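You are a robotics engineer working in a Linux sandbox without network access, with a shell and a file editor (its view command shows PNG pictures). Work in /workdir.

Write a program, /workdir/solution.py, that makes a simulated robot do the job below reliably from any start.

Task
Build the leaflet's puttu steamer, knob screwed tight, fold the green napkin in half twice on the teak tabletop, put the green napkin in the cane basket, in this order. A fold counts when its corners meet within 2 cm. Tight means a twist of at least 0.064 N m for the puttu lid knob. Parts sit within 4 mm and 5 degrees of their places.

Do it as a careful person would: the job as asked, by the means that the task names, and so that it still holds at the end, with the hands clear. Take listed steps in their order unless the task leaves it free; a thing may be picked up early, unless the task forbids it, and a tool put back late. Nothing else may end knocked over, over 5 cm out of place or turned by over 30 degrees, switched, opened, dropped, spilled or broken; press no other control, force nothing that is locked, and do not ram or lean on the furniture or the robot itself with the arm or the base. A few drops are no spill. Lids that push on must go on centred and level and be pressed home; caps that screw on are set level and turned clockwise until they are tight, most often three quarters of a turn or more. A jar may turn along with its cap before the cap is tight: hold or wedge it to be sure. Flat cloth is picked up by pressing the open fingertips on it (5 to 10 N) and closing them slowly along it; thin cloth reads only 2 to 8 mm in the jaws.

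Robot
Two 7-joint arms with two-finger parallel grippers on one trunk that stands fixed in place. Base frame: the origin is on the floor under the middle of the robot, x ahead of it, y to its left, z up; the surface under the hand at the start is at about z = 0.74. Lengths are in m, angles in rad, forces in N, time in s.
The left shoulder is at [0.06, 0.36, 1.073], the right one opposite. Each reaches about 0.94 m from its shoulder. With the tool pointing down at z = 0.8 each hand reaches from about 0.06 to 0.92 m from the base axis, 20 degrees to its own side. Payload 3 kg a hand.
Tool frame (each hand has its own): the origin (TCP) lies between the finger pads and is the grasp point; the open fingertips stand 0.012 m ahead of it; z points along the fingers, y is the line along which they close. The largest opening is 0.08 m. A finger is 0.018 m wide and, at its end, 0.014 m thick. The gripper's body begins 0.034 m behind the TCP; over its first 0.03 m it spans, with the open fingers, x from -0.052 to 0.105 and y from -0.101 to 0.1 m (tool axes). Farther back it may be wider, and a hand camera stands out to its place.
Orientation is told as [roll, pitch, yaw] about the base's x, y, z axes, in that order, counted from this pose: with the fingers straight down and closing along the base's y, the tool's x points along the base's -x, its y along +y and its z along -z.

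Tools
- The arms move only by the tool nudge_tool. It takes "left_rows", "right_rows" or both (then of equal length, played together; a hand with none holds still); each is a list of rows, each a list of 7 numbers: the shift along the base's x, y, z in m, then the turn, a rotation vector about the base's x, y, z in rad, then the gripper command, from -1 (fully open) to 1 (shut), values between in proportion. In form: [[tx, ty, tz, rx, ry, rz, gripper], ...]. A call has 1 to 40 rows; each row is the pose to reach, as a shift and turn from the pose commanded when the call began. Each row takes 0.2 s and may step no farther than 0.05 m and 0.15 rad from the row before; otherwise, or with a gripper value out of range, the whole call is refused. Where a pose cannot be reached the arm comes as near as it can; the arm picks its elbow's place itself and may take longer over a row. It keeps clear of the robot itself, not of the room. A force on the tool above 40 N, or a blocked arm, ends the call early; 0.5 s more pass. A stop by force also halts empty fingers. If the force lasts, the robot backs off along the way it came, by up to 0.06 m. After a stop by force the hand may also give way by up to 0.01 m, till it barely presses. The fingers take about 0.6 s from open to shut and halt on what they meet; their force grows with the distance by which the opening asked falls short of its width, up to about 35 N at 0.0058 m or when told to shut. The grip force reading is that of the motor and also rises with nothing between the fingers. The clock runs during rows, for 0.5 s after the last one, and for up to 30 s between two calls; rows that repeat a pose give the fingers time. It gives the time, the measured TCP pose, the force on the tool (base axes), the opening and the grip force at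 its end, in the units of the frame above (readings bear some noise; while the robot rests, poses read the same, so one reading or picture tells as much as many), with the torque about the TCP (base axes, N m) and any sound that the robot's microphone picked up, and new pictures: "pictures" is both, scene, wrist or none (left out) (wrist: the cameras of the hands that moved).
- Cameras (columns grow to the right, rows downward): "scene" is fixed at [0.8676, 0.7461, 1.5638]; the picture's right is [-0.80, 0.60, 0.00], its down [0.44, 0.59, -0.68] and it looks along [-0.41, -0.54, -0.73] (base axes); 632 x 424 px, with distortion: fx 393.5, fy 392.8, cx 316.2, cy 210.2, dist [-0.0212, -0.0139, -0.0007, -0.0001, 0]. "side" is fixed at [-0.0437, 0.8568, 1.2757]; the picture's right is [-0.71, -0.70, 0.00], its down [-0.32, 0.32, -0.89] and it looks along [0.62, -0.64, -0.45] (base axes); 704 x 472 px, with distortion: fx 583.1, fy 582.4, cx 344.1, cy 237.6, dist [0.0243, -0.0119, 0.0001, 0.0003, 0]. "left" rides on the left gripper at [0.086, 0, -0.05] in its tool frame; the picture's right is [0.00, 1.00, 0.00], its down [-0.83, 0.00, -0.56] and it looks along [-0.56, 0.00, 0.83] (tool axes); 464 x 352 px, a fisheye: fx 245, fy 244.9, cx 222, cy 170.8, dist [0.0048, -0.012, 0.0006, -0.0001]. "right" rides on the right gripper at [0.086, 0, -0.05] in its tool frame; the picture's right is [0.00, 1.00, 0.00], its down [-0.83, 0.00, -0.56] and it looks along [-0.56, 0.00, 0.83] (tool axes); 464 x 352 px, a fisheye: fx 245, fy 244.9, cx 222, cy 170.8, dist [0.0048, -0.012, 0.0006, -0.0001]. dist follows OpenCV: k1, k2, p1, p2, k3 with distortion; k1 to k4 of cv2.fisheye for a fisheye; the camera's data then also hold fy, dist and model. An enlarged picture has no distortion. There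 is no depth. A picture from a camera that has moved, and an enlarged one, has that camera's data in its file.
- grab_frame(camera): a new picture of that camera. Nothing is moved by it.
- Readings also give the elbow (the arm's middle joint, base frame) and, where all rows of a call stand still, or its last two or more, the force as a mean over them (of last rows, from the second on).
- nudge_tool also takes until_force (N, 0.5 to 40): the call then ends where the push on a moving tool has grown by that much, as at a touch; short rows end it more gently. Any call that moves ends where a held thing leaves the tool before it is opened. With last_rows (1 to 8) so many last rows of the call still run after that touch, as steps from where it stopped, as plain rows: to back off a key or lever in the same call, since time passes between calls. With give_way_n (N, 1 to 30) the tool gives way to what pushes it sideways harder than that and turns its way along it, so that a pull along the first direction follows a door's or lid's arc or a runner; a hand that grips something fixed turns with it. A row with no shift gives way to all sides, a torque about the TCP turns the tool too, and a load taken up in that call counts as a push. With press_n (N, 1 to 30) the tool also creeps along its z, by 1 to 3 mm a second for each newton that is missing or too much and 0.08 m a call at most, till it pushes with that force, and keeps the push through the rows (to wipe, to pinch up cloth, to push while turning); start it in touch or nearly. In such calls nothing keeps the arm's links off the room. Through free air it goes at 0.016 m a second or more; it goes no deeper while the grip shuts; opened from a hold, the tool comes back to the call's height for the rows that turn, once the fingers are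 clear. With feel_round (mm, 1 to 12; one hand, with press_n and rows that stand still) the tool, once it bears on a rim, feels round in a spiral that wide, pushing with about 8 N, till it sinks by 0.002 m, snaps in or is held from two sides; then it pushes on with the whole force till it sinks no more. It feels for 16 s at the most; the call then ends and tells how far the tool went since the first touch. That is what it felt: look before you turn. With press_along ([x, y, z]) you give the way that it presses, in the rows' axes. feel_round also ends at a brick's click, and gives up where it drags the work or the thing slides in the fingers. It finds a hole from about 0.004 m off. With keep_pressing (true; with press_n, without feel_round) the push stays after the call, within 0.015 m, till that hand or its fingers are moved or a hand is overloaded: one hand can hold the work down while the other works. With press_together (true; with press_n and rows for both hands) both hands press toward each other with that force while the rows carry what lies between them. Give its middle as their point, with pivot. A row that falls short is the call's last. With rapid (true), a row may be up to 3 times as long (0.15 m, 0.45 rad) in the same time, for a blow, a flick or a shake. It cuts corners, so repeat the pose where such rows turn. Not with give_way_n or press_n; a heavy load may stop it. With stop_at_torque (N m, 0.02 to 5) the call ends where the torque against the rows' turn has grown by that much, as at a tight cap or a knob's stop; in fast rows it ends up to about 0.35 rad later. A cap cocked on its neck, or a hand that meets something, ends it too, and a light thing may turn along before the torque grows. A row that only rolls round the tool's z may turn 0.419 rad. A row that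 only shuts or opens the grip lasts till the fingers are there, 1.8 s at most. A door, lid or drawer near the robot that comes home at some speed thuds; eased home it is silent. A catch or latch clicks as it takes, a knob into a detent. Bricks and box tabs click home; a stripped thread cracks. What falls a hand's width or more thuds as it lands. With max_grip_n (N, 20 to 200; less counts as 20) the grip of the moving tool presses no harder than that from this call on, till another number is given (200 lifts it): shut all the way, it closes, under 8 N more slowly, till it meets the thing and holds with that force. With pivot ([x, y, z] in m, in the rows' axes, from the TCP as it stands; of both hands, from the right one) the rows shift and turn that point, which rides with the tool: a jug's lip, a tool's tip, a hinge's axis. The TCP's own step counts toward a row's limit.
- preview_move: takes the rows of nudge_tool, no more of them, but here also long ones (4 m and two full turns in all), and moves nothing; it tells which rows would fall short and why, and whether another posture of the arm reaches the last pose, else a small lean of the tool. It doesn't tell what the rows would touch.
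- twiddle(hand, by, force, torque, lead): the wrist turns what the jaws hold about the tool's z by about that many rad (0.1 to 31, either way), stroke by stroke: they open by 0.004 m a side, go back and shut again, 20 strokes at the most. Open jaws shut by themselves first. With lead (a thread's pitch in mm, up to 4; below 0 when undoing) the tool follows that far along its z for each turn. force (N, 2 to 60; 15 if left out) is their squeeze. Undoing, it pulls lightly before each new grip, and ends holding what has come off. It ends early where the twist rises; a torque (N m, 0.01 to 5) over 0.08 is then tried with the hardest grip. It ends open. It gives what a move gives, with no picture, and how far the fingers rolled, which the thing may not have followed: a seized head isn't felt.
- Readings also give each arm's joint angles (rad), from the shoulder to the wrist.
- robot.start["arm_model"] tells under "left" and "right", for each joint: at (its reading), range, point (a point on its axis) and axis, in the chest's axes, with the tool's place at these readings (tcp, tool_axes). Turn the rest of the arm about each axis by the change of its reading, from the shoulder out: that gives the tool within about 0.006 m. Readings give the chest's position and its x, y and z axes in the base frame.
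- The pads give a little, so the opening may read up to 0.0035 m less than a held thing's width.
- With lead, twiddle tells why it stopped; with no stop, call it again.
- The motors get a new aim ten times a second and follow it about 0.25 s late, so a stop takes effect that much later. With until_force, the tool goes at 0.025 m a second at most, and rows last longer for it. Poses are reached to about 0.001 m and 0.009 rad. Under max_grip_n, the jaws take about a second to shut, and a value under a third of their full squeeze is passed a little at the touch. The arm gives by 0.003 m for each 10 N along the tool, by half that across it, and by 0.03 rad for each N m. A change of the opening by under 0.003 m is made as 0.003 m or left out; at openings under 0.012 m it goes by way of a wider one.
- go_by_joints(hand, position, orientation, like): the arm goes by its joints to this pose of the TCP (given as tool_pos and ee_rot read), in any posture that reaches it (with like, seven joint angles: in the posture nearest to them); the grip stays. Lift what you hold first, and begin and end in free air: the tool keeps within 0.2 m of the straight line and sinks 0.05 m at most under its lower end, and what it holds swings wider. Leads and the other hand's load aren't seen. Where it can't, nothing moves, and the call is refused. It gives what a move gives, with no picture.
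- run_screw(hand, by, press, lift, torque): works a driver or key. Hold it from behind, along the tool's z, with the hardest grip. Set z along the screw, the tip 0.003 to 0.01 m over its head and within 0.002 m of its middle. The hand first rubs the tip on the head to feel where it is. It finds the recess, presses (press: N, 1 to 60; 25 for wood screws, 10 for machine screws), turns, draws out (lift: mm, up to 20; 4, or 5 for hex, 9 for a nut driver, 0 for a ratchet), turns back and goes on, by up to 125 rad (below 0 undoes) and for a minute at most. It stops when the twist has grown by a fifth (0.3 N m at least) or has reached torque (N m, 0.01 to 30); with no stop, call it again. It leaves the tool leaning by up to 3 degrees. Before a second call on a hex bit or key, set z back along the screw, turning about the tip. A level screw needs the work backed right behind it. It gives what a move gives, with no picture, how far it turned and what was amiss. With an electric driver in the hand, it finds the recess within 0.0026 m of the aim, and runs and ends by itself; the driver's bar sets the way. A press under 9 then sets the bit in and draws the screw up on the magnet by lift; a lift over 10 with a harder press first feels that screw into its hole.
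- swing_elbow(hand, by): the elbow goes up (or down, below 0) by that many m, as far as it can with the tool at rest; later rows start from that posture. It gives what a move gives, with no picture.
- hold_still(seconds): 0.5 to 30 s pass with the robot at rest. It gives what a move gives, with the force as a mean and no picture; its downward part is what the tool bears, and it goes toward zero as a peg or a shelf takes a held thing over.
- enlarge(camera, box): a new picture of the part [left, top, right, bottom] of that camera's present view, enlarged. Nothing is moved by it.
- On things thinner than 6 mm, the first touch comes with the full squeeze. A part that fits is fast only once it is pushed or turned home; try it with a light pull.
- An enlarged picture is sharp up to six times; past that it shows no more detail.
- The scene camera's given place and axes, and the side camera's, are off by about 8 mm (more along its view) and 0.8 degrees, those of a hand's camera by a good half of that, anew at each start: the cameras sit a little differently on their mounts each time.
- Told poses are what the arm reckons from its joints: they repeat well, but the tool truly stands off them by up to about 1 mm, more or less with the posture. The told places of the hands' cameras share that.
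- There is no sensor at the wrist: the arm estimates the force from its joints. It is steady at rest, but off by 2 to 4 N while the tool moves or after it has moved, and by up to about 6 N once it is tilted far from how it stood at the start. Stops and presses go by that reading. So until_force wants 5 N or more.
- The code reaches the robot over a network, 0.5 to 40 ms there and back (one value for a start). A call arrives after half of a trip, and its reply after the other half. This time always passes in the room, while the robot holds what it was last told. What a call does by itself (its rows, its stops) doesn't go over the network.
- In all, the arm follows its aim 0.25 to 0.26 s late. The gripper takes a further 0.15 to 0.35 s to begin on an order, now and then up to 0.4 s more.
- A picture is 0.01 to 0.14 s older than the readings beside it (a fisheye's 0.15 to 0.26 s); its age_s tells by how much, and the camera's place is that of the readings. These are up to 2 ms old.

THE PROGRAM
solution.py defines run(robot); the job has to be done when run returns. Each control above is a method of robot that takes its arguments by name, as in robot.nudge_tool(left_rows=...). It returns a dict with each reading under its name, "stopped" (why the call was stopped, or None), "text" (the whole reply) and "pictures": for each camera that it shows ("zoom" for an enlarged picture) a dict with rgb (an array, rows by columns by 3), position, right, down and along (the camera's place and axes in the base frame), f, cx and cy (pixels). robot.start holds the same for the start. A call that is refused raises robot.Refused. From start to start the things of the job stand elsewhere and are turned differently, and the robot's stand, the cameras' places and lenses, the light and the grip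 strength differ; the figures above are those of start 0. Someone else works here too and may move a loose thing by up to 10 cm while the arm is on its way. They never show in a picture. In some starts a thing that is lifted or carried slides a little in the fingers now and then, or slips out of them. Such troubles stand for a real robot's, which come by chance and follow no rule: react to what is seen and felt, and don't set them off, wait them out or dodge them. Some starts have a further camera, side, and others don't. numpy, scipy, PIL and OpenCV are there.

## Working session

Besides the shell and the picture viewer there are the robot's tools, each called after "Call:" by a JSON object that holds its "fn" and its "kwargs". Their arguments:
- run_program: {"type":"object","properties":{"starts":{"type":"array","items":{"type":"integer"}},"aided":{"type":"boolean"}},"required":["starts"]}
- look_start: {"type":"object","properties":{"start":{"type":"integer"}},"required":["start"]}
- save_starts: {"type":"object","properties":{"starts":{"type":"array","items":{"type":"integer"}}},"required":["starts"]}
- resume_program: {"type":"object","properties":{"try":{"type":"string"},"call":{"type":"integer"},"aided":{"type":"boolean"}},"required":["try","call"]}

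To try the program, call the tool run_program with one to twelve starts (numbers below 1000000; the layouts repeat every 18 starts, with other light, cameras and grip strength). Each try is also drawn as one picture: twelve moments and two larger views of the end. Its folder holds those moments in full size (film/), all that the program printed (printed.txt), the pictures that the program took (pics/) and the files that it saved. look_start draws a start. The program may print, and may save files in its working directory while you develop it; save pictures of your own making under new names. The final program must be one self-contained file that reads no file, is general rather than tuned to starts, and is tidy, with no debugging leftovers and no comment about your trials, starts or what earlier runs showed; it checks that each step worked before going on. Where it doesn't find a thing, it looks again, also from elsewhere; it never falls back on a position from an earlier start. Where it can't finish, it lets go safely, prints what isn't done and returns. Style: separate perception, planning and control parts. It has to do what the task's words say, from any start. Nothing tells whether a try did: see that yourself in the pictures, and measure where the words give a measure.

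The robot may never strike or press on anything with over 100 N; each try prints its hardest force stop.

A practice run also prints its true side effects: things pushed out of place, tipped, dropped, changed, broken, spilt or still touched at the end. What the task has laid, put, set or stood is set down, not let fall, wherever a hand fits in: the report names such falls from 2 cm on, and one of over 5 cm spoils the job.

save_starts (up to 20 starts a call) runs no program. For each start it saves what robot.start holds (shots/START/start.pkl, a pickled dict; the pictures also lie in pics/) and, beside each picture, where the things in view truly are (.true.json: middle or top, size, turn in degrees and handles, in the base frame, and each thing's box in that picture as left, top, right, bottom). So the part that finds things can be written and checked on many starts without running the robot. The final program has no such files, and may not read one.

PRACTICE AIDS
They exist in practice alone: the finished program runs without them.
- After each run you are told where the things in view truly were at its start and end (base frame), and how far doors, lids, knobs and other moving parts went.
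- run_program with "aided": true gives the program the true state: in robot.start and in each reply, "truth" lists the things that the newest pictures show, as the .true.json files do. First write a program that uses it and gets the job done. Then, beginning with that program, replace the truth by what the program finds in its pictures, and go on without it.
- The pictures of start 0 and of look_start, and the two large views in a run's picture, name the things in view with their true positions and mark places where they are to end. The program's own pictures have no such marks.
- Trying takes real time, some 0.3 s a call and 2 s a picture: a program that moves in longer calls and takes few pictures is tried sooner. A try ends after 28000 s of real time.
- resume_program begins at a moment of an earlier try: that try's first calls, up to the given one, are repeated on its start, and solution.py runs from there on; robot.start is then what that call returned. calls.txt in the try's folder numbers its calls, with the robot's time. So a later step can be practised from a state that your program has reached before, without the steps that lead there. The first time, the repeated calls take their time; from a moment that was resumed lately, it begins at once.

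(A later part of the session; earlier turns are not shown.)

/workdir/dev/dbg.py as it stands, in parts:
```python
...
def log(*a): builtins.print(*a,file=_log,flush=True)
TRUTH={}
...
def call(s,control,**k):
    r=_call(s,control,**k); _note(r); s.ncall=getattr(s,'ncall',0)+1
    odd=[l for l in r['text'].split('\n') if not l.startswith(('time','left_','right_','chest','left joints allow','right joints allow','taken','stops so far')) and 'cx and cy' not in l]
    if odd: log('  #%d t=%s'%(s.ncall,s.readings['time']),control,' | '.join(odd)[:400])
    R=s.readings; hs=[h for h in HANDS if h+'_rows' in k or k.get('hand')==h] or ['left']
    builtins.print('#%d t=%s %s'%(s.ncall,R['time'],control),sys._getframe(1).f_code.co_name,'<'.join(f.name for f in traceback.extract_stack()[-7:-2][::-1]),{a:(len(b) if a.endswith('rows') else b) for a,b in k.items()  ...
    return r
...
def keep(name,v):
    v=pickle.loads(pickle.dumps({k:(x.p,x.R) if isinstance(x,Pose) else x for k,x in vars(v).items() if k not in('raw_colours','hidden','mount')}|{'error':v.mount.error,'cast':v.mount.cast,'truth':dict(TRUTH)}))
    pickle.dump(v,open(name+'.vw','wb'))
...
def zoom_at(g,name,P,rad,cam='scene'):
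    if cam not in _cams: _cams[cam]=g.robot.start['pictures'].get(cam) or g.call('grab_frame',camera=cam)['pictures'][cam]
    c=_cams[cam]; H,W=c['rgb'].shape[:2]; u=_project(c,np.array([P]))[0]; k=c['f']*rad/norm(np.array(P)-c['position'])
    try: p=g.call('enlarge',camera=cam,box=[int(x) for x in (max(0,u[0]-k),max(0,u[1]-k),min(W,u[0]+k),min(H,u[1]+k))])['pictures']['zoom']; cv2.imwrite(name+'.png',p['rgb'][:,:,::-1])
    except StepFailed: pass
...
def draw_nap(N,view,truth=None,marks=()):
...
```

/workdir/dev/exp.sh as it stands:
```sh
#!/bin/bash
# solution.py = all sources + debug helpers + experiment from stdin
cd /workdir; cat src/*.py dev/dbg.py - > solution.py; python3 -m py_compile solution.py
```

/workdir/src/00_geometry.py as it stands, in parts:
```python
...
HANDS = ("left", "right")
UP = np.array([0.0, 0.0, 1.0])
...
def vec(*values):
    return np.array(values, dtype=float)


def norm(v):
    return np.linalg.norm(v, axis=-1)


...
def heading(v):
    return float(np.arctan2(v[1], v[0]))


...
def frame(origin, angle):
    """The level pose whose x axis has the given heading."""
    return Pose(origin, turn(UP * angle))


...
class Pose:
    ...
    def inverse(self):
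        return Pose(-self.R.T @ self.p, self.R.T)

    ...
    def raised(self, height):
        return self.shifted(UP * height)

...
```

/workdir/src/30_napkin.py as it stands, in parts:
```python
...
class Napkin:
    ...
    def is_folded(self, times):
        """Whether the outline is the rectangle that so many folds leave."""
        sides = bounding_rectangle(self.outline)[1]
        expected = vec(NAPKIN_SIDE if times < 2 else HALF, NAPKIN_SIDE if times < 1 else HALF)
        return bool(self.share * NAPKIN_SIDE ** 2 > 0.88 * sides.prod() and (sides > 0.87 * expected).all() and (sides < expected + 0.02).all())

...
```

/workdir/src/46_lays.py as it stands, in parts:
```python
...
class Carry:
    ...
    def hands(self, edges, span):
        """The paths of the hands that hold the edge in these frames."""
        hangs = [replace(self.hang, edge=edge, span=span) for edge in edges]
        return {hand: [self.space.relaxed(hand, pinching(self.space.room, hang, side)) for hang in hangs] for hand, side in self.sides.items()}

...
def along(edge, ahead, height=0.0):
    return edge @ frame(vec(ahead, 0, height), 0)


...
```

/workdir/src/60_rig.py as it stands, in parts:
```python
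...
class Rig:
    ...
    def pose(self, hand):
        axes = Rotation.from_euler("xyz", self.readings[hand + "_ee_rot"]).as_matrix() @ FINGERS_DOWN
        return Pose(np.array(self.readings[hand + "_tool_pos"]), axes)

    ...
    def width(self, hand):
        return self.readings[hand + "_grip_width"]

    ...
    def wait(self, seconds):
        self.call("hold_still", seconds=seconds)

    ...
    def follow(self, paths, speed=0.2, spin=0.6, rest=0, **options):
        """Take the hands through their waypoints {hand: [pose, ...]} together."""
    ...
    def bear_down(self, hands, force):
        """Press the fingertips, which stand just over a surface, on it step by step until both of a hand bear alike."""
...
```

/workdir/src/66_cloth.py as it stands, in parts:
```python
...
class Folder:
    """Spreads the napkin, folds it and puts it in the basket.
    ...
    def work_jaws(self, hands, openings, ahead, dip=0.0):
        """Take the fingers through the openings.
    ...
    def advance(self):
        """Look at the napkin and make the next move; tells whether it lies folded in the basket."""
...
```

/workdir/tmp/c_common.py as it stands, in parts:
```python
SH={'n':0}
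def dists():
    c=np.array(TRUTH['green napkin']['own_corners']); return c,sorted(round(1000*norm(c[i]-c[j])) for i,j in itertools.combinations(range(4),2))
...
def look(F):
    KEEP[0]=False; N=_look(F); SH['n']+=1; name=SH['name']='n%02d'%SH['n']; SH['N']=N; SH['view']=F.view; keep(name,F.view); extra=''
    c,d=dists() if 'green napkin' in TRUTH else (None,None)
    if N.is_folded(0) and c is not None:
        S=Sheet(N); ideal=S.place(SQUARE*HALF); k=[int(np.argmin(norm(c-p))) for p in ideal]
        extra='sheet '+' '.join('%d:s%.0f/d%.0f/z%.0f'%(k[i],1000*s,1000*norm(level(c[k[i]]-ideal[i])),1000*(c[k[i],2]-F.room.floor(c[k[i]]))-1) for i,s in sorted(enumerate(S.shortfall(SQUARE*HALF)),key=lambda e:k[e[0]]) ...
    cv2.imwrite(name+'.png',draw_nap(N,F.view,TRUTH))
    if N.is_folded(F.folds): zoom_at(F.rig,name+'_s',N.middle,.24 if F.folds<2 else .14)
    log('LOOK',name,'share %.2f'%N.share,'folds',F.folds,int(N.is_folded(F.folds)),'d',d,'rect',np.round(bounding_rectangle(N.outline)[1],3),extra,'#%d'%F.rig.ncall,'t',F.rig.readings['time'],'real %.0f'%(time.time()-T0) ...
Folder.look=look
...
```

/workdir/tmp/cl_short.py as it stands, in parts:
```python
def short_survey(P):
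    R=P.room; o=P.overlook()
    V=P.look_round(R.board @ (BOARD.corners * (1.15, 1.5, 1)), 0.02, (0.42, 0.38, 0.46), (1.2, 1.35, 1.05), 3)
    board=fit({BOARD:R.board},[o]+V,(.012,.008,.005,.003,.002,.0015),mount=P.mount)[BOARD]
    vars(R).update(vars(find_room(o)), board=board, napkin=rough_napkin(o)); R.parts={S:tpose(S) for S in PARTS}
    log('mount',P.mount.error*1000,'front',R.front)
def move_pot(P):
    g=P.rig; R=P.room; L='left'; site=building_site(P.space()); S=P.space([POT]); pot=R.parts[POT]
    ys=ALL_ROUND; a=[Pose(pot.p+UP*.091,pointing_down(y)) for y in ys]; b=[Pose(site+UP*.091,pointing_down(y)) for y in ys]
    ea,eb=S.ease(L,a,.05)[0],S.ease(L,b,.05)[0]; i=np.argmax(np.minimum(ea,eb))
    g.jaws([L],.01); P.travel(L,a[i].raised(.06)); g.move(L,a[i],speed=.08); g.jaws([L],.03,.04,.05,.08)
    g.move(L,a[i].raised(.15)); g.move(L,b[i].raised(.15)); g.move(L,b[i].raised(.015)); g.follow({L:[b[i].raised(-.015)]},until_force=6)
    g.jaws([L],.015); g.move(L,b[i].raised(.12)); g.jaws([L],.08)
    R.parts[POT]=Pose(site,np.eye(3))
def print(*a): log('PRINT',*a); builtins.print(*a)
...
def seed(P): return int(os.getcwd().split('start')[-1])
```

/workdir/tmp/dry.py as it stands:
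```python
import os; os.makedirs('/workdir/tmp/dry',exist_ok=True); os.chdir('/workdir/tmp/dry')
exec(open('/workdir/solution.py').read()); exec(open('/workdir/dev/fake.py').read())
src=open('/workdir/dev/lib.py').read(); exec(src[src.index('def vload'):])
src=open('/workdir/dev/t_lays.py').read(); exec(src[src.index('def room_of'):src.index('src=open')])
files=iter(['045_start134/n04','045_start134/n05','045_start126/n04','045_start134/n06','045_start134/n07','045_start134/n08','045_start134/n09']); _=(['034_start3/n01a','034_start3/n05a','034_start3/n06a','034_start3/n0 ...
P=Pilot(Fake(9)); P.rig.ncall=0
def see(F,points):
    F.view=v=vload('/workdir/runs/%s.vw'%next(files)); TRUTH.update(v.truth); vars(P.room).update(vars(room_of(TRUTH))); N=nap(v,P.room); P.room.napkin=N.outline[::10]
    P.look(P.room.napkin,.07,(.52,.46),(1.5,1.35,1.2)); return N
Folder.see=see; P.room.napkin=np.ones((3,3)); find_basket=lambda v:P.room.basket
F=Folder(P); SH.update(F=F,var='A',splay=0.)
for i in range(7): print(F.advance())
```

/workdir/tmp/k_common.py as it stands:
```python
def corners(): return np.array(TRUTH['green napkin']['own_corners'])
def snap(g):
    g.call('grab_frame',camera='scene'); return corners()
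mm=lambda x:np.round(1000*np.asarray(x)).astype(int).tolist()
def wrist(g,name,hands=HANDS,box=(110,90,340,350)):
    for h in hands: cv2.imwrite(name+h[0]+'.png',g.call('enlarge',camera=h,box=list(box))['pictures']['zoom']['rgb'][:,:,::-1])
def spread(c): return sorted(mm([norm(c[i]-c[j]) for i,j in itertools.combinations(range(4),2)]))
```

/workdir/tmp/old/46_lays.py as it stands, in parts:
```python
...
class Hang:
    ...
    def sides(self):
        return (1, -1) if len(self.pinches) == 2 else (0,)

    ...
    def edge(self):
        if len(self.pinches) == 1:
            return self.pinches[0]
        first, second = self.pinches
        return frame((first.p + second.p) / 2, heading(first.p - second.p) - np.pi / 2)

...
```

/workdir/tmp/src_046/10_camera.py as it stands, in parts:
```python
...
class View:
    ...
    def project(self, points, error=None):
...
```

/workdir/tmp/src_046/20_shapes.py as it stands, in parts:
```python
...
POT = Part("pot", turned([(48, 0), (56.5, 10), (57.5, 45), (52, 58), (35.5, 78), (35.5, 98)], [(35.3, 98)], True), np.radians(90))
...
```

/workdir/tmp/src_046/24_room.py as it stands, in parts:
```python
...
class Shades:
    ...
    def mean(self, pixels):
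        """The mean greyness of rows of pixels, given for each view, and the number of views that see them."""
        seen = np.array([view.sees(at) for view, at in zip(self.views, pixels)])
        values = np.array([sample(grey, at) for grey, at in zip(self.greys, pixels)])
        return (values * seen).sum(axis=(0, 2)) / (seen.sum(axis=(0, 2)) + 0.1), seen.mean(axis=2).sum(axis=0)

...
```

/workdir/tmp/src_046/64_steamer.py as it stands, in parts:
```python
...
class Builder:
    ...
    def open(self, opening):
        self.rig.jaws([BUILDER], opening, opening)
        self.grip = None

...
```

```bash
cd /workdir; python3 - <<'E'
p='dev/dbg.py'; s=open(p).read()
s=s.replace("""'%s p %s r %s w %s gf %s F %s'%(h[0],R[h+'_tool_pos'],R[h+'_ee_rot'],R[h+'_grip_width'],R[h+'_grasp_force'],R[h+'_wrist_force'])""","""'%s p %s r %s w %s gf %s F %s T %s'%(h[0],R[h+'_tool_pos'],R[h+'_ee_rot'],R[h+'_grip_width'],R[h+'_grasp_force'],R[h+'_wrist_force'],R[h+'_wrist_torque'])""")
open(p,'w').write(s)
p='tmp/c_common.py'; s=open(p).read()
s=s.replace("if N.is_folded(F.folds): zoom_at(F.rig,name+'_s',N.middle,.24 if F.folds<2 else .14)","if F.folds: zoom_at(F.rig,name+'_s',N.middle,.24 if len(F.folds)<2 else .14)")
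s=s.replace("'folds',F.folds,int(N.is_folded(F.folds))","'folds',len(F.folds),int(N.is_folded(len(F.folds)))")
open(p,'w').write(s)
E
cat > tmp/f_common.py <<'E'
def stage(F,tag,E=None,hands=HANDS):
    g=F.rig; E=E or SH['E']; q=(E.inverse()@snap(g))[SH['order']]
    log('    %-7s'%tag,'x',mm(q[:,0]),'y',mm(q[:,1]),'z',mm(q[:,2]),'w',[round(1000*g.width(h),1) for h in hands],'worst',max(mm([norm(a-b) for a,b in itertools.combinations(q,2)])))
_to=Folder.turn_over
def turn_over(F,T):
    g=F.rig; H=T.hang; D=lambda q:np.degrees(heading(q.R[:,0])); c=snap(g); E=along(T.lay.end,-LOOP); q=E.inverse()@c
    side=np.sign(q[:,1].mean()); E=E@frame(vec(0,side*(H.span/2+CORNER_INSET[0]),0),0); SH['E']=E; o=np.argsort(-q[:,0])
    SH['order']=np.r_[o[:2][np.argsort(q[o[:2],2])],o[2:][np.argsort(-q[o[2:],2])]]; SH['open']=next(h for h,s in T.sides.items() if s==side); SH['T']=T
    log(' PLAN turnover span %.3f splay %.1f drag %.2f pick %.0f'%(H.span,H.splay,T.lay.run,D(H.edge)),'open side',SH['open'],side,'inset',CORNER_INSET[0],'#%d'%g.ncall)
    cv2.imwrite(SH['name']+'.png',draw_nap(SH['N'],SH['view'],TRUTH,list(H.points)))
    stage(F,'edge',along(H.edge,LOOP-LOOP_OPENING/2)@frame(vec(0,side*(H.span/2+CORNER_INSET[0]),0),0))
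    try: _to(F,T)
    finally: stage(F,'off'); SH.pop('T')
Folder.turn_over=turn_over
_all=Folder.lifts_all_layers
def lifts(F,T):
    r=_all(F,T); side=T.sides[SH['open']]
    stage(F,'hoist',along(T.start,-.016)@frame(vec(0,side*T.hang.span/2,0),0)); log('    shares',SH.pop('shares',None),r); return r
Folder.lifts_all_layers=lifts
_cs=cloth_share
def cloth_share(v,p):
    r=_cs(v,p); k=SH.setdefault('shares',[]); k.append(round(r,2)); name=SH['name']+'_g%d'%len(k); im=cv2.resize(v.rgb[:,:,::-1],None,fx=2,fy=2,interpolation=cv2.INTER_CUBIC)
    cv2.polylines(im,[cv2.convexHull((2*v.project(p)).astype(np.int32))],True,(0,0,255)); cv2.imwrite(name+'.png',im[100:600,200:700]); keep(name,v); return r
_br=Folder.brush_out
def brush(F,T):
    g=F.rig; stage(F,'placed'); _br(F,T); stage(F,'swept'); on=-T.lay.end.R[:,0]
    g.follow({h:[g.pose(h).raised(.025)] for h in HANDS},speed=.1,rest=2); stage(F,'raised')
    def at(x,z): return {h:p[0] for h,p in T.hands([along(T.lay.end,x,z)],T.hang.span).items()}
    if SH['iron']==0:
        g.follow({h:[at(-.045,.03)[h],at(-.045,.005)[h]] for h in HANDS},speed=.08); g.bear_down(HANDS,12); g.wait(.5)
    else:
        g.opening.update(left=.013,right=.013); g.follow({h:[at(-.002,.03)[h]] for h in HANDS},speed=.08,rest=2)
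        g.follow({h:[at(-.002,.006)[h]] for h in HANDS},speed=.08); g.bear_down(HANDS,6); F.work_jaws(HANDS,[.02,.028,.036,.044,.05,.05],on)
    stage(F,'iron%d'%SH['iron'])
Folder.brush_out=brush
_stow=Folder.stow
def stow(F,N):
    SH['stow']=1
    try: _stow(F,N)
    finally: SH.pop('stow')
Folder.stow=stow
def rel(F,tag,R):
    c=snap(F.rig); stage(F,tag,Pose(c[SH['order'][3]],R))
_co2=Folder.carry_out
def carry_out(F,C):
    if 'stow' not in SH: return _co2(F,C)
    SH['C']=C; rel(F,'before',C.hang.edge.R)
    try: _co2(F,C)
    finally: rel(F,'after',C.lay.end.R); SH.pop('C')
Folder.carry_out=carry_out
_low2=Folder.lower
def lower2(F,C,d):
    if 'C' in SH:
        mid=np.mean([F.rig.pose(h).p for h in C.sides],0); stage(F,'hangs',Pose(mid,C.lay.end.R)); zoom_at(F.rig,SH['name']+'_h',mid-UP*.08,.16)
    _low2(F,C,d)
    if 'C' in SH: rel(F,'laid',C.lay.end.R)
Folder.lower=lower2
_tl=table_lays
def table_lays(room,*a): return _tl(replace(room,parts={POT:room.parts[POT]}),*a)
E
cat > tmp/e_c3.py <<'E'
STARTS=[162,163,164,166,167,169,172,173,175,176,177,179]
@guarded
def run(P):
    k=STARTS.index(seed(P)); CORNER_INSET[0]=(.02,.034)[k%2]; SH['iron']=k//2%2; TWO_HANDED[0]=k%3==0
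    short_survey(P); move_pot(P); F=Folder(P); _imp=F.improve
    def improve(N):
        if SH.get('two'): raise SystemError('enough')
        _imp(N)
    F.improve=improve
    for i in range(12):
        if i>=8 and not F.folds: break
        try:
            if F.advance(): log('STOWED',dists()[1]); return
        except StepFailed as e: print(e)
        if 'order' in SH: SH['two']=1
    F.look()
E
cat tmp/cl_short.py tmp/c_common.py tmp/k_common.py tmp/f_common.py tmp/e_c3.py | dev/exp.sh
ls runs/046_start145/*.vw; grep LOOK runs/046_start1*/log.txt | grep "folds [12]" | cut -c1-150
```

```text
runs/046_start145/n01.vw
runs/046_start145/n02.vw
runs/046_start145/n03.vw
runs/046_start145/n04.vw
runs/046_start145/n05.vw
runs/046_start145/n06.vw
runs/046_start144/log.txt:LOOK n05 share 0.48 folds 1 1 d [7, 20, 351, 351, 355, 355] rect [0.363 0.183]  #118 t 229.7 real 738
runs/046_start144/log.txt:LOOK n06 share 0.27 folds 2 0 d [15, 20, 28, 42, 54, 57] rect [0.204 0.188]  #148 t 270.4 real 894
runs/046_start145/log.txt:LOOK n04 share 0.47 folds 1 1 d [8, 9, 350, 350, 355, 355] rect [0.363 0.171]  #98 t 183.9 real 534
runs/046_start145/log.txt:LOOK n05 share 0.25 folds 2 1 d [17, 27, 34, 34, 36, 40] rect [0.191 0.189]  #129 t 230.2 real 760
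runs/046_start145/log.txt:LOOK n06 share 0.24 folds 2 1 d [22, 26, 30, 33, 40, 47] rect [0.187 0.184]  #158 t 270.8 real 909
runs/046_start147/log.txt:LOOK n05 share 0.49 folds 1 1 d [9, 11, 348, 353, 354, 360] rect [0.359 0.182]  #119 t 237.0 real 765
runs/046_start147/log.txt:LOOK n06 share 0.26 folds 2 1 d [8, 24, 27, 30, 36, 46] rect [0.197 0.195]  #150 t 278.7 real 931
runs/046_start147/log.txt:LOOK n07 share 0.26 folds 2 0 d [42, 51, 237, 252, 266, 274] rect [0.286 0.161]  #176 t 326.2 real 1110
runs/046_start148/log.txt:LOOK n09 share 0.48 folds 1 1 d [5, 18, 347, 349, 350, 352] rect [0.359 0.181]  #193 t 400.3 real 1264
runs/046_start148/log.txt:LOOK n10 share 0.27 folds 2 1 d [16, 21, 23, 27, 28, 38] rect [0.2   0.188]  #227 t 445.9 real 1423
runs/046_start148/log.txt:LOOK n11 share 0.28 folds 2 0 d [19, 24, 25, 26, 34, 45] rect [0.203 0.191]  #255 t 488.2 real 1635
runs/046_start153/log.txt:LOOK n08 share 0.49 folds 1 1 d [4, 9, 351, 353, 354, 357] rect [0.358 0.184]  #177 t 365.4 real 1094
runs/046_start153/log.txt:LOOK n09 share 0.27 folds 2 0 d [11, 21, 27, 36, 38, 59] rect [0.207 0.191]  #207 t 408.4 real 1271
runs/046_start154/log.txt:LOOK n06 share 0.46 folds 1 1 d [6, 19, 345, 348, 349, 352] rect [0.362 0.171]  #143 t 298.9 real 861
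runs/046_start154/log.txt:LOOK n07 share 0.25 folds 2 0 d [16, 16, 21, 28, 31, 46] rect [0.2   0.181]  #173 t 342.9 real 1028
runs/046_start156/log.txt:LOOK n08 share 0.46 folds 1 1 d [11, 38, 339, 350, 350, 361] rect [0.359 0.18 ]  #172 t 362.6 real 1196
runs/046_start156/log.txt:LOOK n09 share 0.26 folds 2 1 d [15, 32, 44, 47, 54, 64] rect [0.199 0.19 ]  #203 t 402.3 real 1341
runs/046_start156/log.txt:LOOK n10 share 0.26 folds 2 0 d [31, 35, 36, 47, 60, 65] rect [0.202 0.18 ]  #228 t 439.5 real 1507
runs/046_start160/log.txt:LOOK n05 share 0.49 folds 1 1 d [4, 11, 347, 349, 351, 353] rect [0.362 0.18 ]  #118 t 233.8 real 714
runs/046_start160/log.txt:LOOK n06 share 0.25 folds 2 0 d [10, 15, 34, 39, 45, 51] rect [0.207 0.186]  #148 t 277.0 real 868
runs/046_start161/log.txt:LOOK n06 share 0.45 folds 1 1 d [8, 26, 343, 343, 348, 348] rect [0.363 0.17 ]  #136 t 275.7 real 824
runs/046_start161/log.txt:LOOK n07 share 0.25 folds 2 1 d [12, 19, 28, 30, 31, 37] rect [0.19  0.178]  #167 t 323.2 real 1007
runs/046_start161/log.txt:LOOK n08 share 0.15 folds 2 0 d [13, 30, 37, 43, 71, 80] rect [0.19 0.12]  #193 t 362.6 real 1159
```

```bash
cd /workdir; python3 - <<'E'
p='tmp/dry.py'; s=open(p).read()
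a=s.index("files=iter"); b=s.index("P=Pilot")
s=s[:a]+"files=iter(['046_start145/n0%d'%i for i in (1,2,3,4,5,6)])\n"+s[b:]
s=s.replace("SH.update(F=F,var='A',splay=0.)","SH.update(iron=int(sys.argv[1])); TWO_HANDED[0]=SH['iron']; _c=cloth_share; cloth_share=lambda *a:_c(*a)*0").replace("range(7)","range(5)")
open(p,'w').write(s)
E
python3 tmp/dry.py 0 2>&1 | tail -5; cut -c1-200 tmp/dry/log.txt; python3 tmp/dry.py 1 2>&1 | tail -5; tail -22 tmp/dry/log.txt | cut -c1-200
```

```text
False
False
False
False
False
  #1 t=2.5 go_by_joints 
  #2 t=5.0 go_by_joints 
  #3 t=6.0 hold_still 
  #4 t=6.0 grab_frame 
  #5 t=6.0 enlarge 
LOOK n01 share 0.18 folds 0 0 d [67, 103, 110, 131, 223, 241] rect [0.226 0.162]  #5 t 6.0 real 0
 PLAN plough span 0.126 pick -28 end [0.3725 0.156 ] ang 0 sweep 28 run 0.40 {'left': 1, 'right': -1}
  #6 t=8.5 go_by_joints 
  #7 t=11.0 go_by_joints 
  #8 t=12.3 nudge_tool 
  #9 t=13.4 nudge_tool 
  #10 t=14.1 nudge_tool 
  #11 t=14.8 nudge_tool 
  #12 t=15.5 nudge_tool 
  #13 t=16.2 nudge_tool 
  #14 t=16.9 nudge_tool 
  #15 t=17.6 nudge_tool 
  #16 t=18.3 nudge_tool 
  #17 t=19.0 nudge_tool 
  #18 t=19.7 nudge_tool 
  #19 t=20.4 nudge_tool 
  #20 t=22.1 nudge_tool 
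  pinch [0.002, 0.002] z [-10.6, -10.6] #20
  #21 t=28.4 nudge_tool 
  #22 t=36.3 nudge_tool 
  taut 0.126 -> 0.405
  #23 t=42.4 nudge_tool 
  #24 t=43.1 nudge_tool 
  #25 t=43.8 nudge_tool 
  #26 t=44.5 nudge_tool 
  #27 t=45.2 nudge_tool 
  #28 t=45.9 nudge_tool 
  #29 t=46.6 nudge_tool 
  #30 t=47.3 nudge_tool 
  #31 t=48.0 nudge_tool 
  #32 t=48.7 nudge_tool 
  #33 t=49.4 nudge_tool 
  #34 t=51.1 nudge_tool 
  #35 t=52.2 nudge_tool 
  #36 t=53.3 nudge_tool 
PRINT False
  #37 t=55.8 go_by_joints 
  #38 t=58.3 go_by_joints 
  #39 t=59.3 hold_still 
  #40 t=59.3 enlarge 
LOOK n02 share 0.83 folds 0 1 d [188, 297, 307, 353, 356, 436] rect [0.355 0.342] sheet 0:s82/d153/z0 1:s4/d5/z0 2:s4/d0/z0 3:s29/d49/z0 #40 t 59.3 real 3
 PLAN hem span 0.254 pick 176 end [0.0689 0.2179] ang 172 sweep -3 run 0.43 {'left': -1, 'right': 1}
  #41 t=61.8 go_by_joints 
  #42 t=64.3 go_by_joints 
  #43 t=65.6 nudge_tool 
  #44 t=66.7 nudge_tool 
  #45 t=67.4 nudge_tool 
  #46 t=68.1 nudge_tool 
  #47 t=68.8 nudge_tool 
  #48 t=69.5 nudge_tool 
  #49 t=70.2 nudge_tool 
  #50 t=70.9 nudge_tool 
  #51 t=71.6 nudge_tool 
  #52 t=72.3 nudge_tool 
  #53 t=73.0 nudge_tool 
  #54 t=73.7 nudge_tool 
  #55 t=75.4 nudge_tool 
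  pinch [0.002, 0.002] z [-10.6, -10.6] #55
  #56 t=81.5 nudge_tool 
  #57 t=87.2 nudge_tool 
  #58 t=87.9 nudge_tool 
  #59 t=88.6 nudge_tool 
  #60 t=89.3 nudge_tool 
  #61 t=90.0 nudge_tool 
  #62 t=90.7 nudge_tool 
  #63 t=91.4 nudge_tool 
  #64 t=92.1 nudge_tool 
  #65 t=92.8 nudge_tool 
  #66 t=93.5 nudge_tool 
  #67 t=94.2 nudge_tool 
  #68 t=95.9 nudge_tool 
  #69 t=97.0 nudge_tool 
  #70 t=98.1 nudge_tool 
PRINT False
  #71 t=100.6 go_by_joints 
  #72 t=103.1 go_by_joints 
  #73 t=104.1 hold_still 
  #74 t=104.1 enlarge 
LOOK n03 share 0.95 folds 0 1 d [339, 342, 347, 353, 485, 492] rect [0.357 0.354] sheet 0:s5/d7/z4 1:s10/d9/z0 2:s10/d9/z0 3:s9/d8/z0 #74 t 104.1 real 6
 PLAN fold span 0.320 pick -88 end [0.235  0.0725] ang -90 sweep -2 run 0.28 {'left': 1, 'right': -1}
  #75 t=106.6 go_by_joints 
  #76 t=109.1 go_by_joints 
  #77 t=110.2 nudge_tool 
  #78 t=111.3 nudge_tool 
  #79 t=112.0 nudge_tool 
  #80 t=112.7 nudge_tool 
  #81 t=113.4 nudge_tool 
  #82 t=114.1 nudge_tool 
  #83 t=114.8 nudge_tool 
  #84 t=115.5 nudge_tool 
  #85 t=116.2 nudge_tool 
  #86 t=116.9 nudge_tool 
  #87 t=117.6 nudge_tool 
  #88 t=118.3 nudge_tool 
  #89 t=120.0 nudge_tool 
  pinch [0.002, 0.002] z [-10.6, -10.6] #89
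  #90 t=123.7 nudge_tool 
  #91 t=127.4 nudge_tool 
  #92 t=128.1 nudge_tool 
  #93 t=128.8 nudge_tool 
  #94 t=129.5 nudge_tool 
  #95 t=130.2 nudge_tool 
  #96 t=130.9 nudge_tool 
  #97 t=131.6 nudge_tool 
  #98 t=132.3 nudge_tool 
  #99 t=133.0 nudge_tool 
  #100 t=133.7 nudge_tool 
  #101 t=134.4 nudge_tool 
  #102 t=136.1 nudge_tool 
  #103 t=137.2 nudge_tool 
  #104 t=138.3 nudge_tool 
PRINT False
  #105 t=140.8 go_by_joints 
  #106 t=143.3 go_by_joints 
  #107 t=144.3 hold_still 
  #108 t=144.3 enlarge 
  #109 t=144.3 enlarge 
LOOK n04 share 0.47 folds 1 1 d [8, 9, 350, 350, 355, 355] rect [0.363 0.171]  #109 t 144.3 real 11
  #110 t=144.3 grab_frame 
 PLAN turnover span 0.136 splay 0.1 drag 0.08 pick 180 open side left -1.0 inset 0.02 #110
  #111 t=144.3 grab_frame 
    edge    x [2, -3, -353, -353] y [7, 1, 3, 11] z [-1, 2, 4, 1] w [np.float64(80.0), np.float64(80.0)] worst 355
  #112 t=146.8 go_by_joints 
  #113 t=149.3 go_by_joints 
  #114 t=150.6 nudge_tool 
  #115 t=151.7 nudge_tool 
  #116 t=152.4 nudge_tool 
  #117 t=153.1 nudge_tool 
  #118 t=153.8 nudge_tool 
  #119 t=154.5 nudge_tool 
  #120 t=155.2 nudge_tool 
  #121 t=155.9 nudge_tool 
  #122 t=156.6 nudge_tool 
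  #123 t=157.3 nudge_tool 
  #124 t=158.0 nudge_tool 
  #125 t=158.7 nudge_tool 
  #126 t=161.0 nudge_tool 
  pinch [0.002, 0.002] z [-10.6, -10.6] #126
  #127 t=163.7 nudge_tool 
  #128 t=163.7 grab_frame 
  #129 t=163.7 grab_frame 
  #130 t=163.7 grab_frame 
    hoist   x [-26, -31, -381, -381] y [-13, -19, -17, -9] z [-1, 2, 4, 1] w [2.0, 2.0] worst 355
    shares [np.float64(1.0), np.float64(1.0)] True
  #131 t=168.0 nudge_tool 
  #132 t=168.0 grab_frame 
    placed  x [279, 274, -76, -76] y [1, -5, 4, 12] z [-1, 2, 4, 1] w [2.0, 2.0] worst 355
  #133 t=169.5 nudge_tool 
  #134 t=171.0 nudge_tool 
  #135 t=171.0 grab_frame 
    swept   x [279, 274, -76, -76] y [1, -5, 4, 12] z [-1, 2, 4, 1] w [np.float64(40.0), np.float64(40.0)] worst 355
  #136 t=172.3 nudge_tool 
  #137 t=172.3 grab_frame 
    raised  x [279, 274, -76, -76] y [1, -5, 4, 12] z [-1, 2, 4, 1] w [np.float64(40.0), np.float64(40.0)] worst 355
  #138 t=173.4 nudge_tool 
  #139 t=174.1 nudge_tool 
  #140 t=174.8 nudge_tool 
  #141 t=175.5 nudge_tool 
  #142 t=176.2 nudge_tool 
  #143 t=176.9 nudge_tool 
  #144 t=177.6 nudge_tool 
  #145 t=178.3 nudge_tool 
  #146 t=179.0 nudge_tool 
  #147 t=179.7 nudge_tool 
  #148 t=180.4 nudge_tool 
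  #149 t=181.4 hold_still 
  #150 t=181.4 grab_frame 
    iron0   x [279, 274, -76, -76] y [1, -5, 4, 12] z [-1, 2, 4, 1] w [np.float64(40.0), np.float64(40.0)] worst 355
  #151 t=182.5 nudge_tool 
  #152 t=183.6 nudge_tool 
  #153 t=183.6 grab_frame 
    off     x [279, 274, -76, -76] y [1, -5, 4, 12] z [-1, 2, 4, 1] w [np.float64(80.0), np.float64(80.0)] worst 355
PRINT False
  #154 t=186.1 go_by_joints 
  #155 t=188.6 go_by_joints 
  #156 t=189.6 hold_still 
  #157 t=189.6 enlarge 
  #158 t=189.6 enlarge 
LOOK n05 share 0.25 folds 2 1 d [17, 27, 34, 34, 36, 40] rect [0.191 0.189]  #158 t 189.6 real 13
  #159 t=192.1 go_by_joints 
  #160 t=193.1 hold_still 
  #161 t=193.1 enlarge 
  #162 t=193.1 grab_frame 
  #163 t=193.1 grab_frame 
    before  x [30, 20, -7, 0] y [-16, -29, -33, 0] z [1, 2, 0, 0] w [np.float64(80.0), np.float64(80.0)] worst 40
 PLAN stow span 0.000 pick -156 end [ 0.1095 -0.178 ] ang -167 sweep -11 run 0.21 {'left': -1}
  #164 t=195.6 go_by_joints 
  #165 t=196.7 nudge_tool 
  #166 t=197.8 nudge_tool 
  #167 t=198.5 nudge_tool 
  #168 t=199.2 nudge_tool 
  #169 t=199.9 nudge_tool 
  #170 t=200.6 nudge_tool 
  #171 t=201.3 nudge_tool 
  #172 t=202.0 nudge_tool 
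  #173 t=202.7 nudge_tool 
  #174 t=203.4 nudge_tool 
  #175 t=204.1 nudge_tool 
  #176 t=204.8 nudge_tool 
  #177 t=207.1 nudge_tool 
  pinch [0.002] z [-10.6] #177
  #178 t=211.8 nudge_tool 
  #179 t=211.8 grab_frame 
    hangs   x [135, 127, 102, 102] y [-331, -346, -355, -321] z [-188, -187, -189, -189] w [2.0, np.float64(80.0)] worst 40
  #180 t=211.8 enlarge 
  #181 t=215.1 nudge_tool 
  #182 t=215.1 grab_frame 
  #183 t=215.1 grab_frame 
    laid    x [32, 25, -1, 0] y [-11, -25, -34, 0] z [1, 2, 0, 0] w [2.0, np.float64(80.0)] worst 40
  #184 t=215.8 nudge_tool 
  #185 t=216.5 nudge_tool 
  #186 t=217.2 nudge_tool 
  #187 t=217.9 nudge_tool 
  #188 t=218.6 nudge_tool 
  #189 t=219.3 nudge_tool 
  #190 t=220.0 nudge_tool 
  #191 t=220.7 nudge_tool 
  #192 t=221.4 nudge_tool 
  #193 t=222.1 nudge_tool 
  #194 t=223.6 nudge_tool 
  #195 t=224.7 nudge_tool 
  #196 t=225.8 nudge_tool 
  #197 t=225.8 grab_frame 
  #198 t=225.8 grab_frame 
    after   x [32, 25, -1, 0] y [-11, -25, -34, 0] z [1, 2, 0, 0] w [np.float64(80.0), np.float64(80.0)] worst 40
PRINT False
False
False
False
False
False
  #182 t=218.7 enlarge 
  #183 t=222.0 nudge_tool 
  #184 t=222.0 grab_frame 
  #185 t=222.0 grab_frame 
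    laid    x [11, 25, 34, 0] y [32, 25, -1, 0] z [1, 2, 0, 0] w [2.0, 2.0] worst 40
  #186 t=222.7 nudge_tool 
  #187 t=223.4 nudge_tool 
  #188 t=224.1 nudge_tool 
  #189 t=224.8 nudge_tool 
  #190 t=225.5 nudge_tool 
  #191 t=226.2 nudge_tool 
  #192 t=226.9 nudge_tool 
  #193 t=227.6 nudge_tool 
  #194 t=228.3 nudge_tool 
  #195 t=229.0 nudge_tool 
  #196 t=230.5 nudge_tool 
  #197 t=231.6 nudge_tool 
  #198 t=232.7 nudge_tool 
  #199 t=232.7 grab_frame 
  #200 t=232.7 grab_frame 
    after   x [11, 25, 34, 0] y [32, 25, -1, 0] z [1, 2, 0, 0] w [np.float64(80.0), np.float64(80.0)] worst 40
PRINT False
```

```bash
cd /workdir; sed -i "s/'w',\[round(1000\*g.width(h),1) for h in hands\]/'w',[round(1000*float(g.width(h)),1) for h in hands]/; s/k.append(round(r,2))/k.append(round(float(r),2))/" tmp/f_common.py; cat tmp/cl_short.py tmp/c_common.py tmp/k_common.py tmp/f_common.py tmp/e_c3.py | dev/exp.sh
```

```text
(no output)
```

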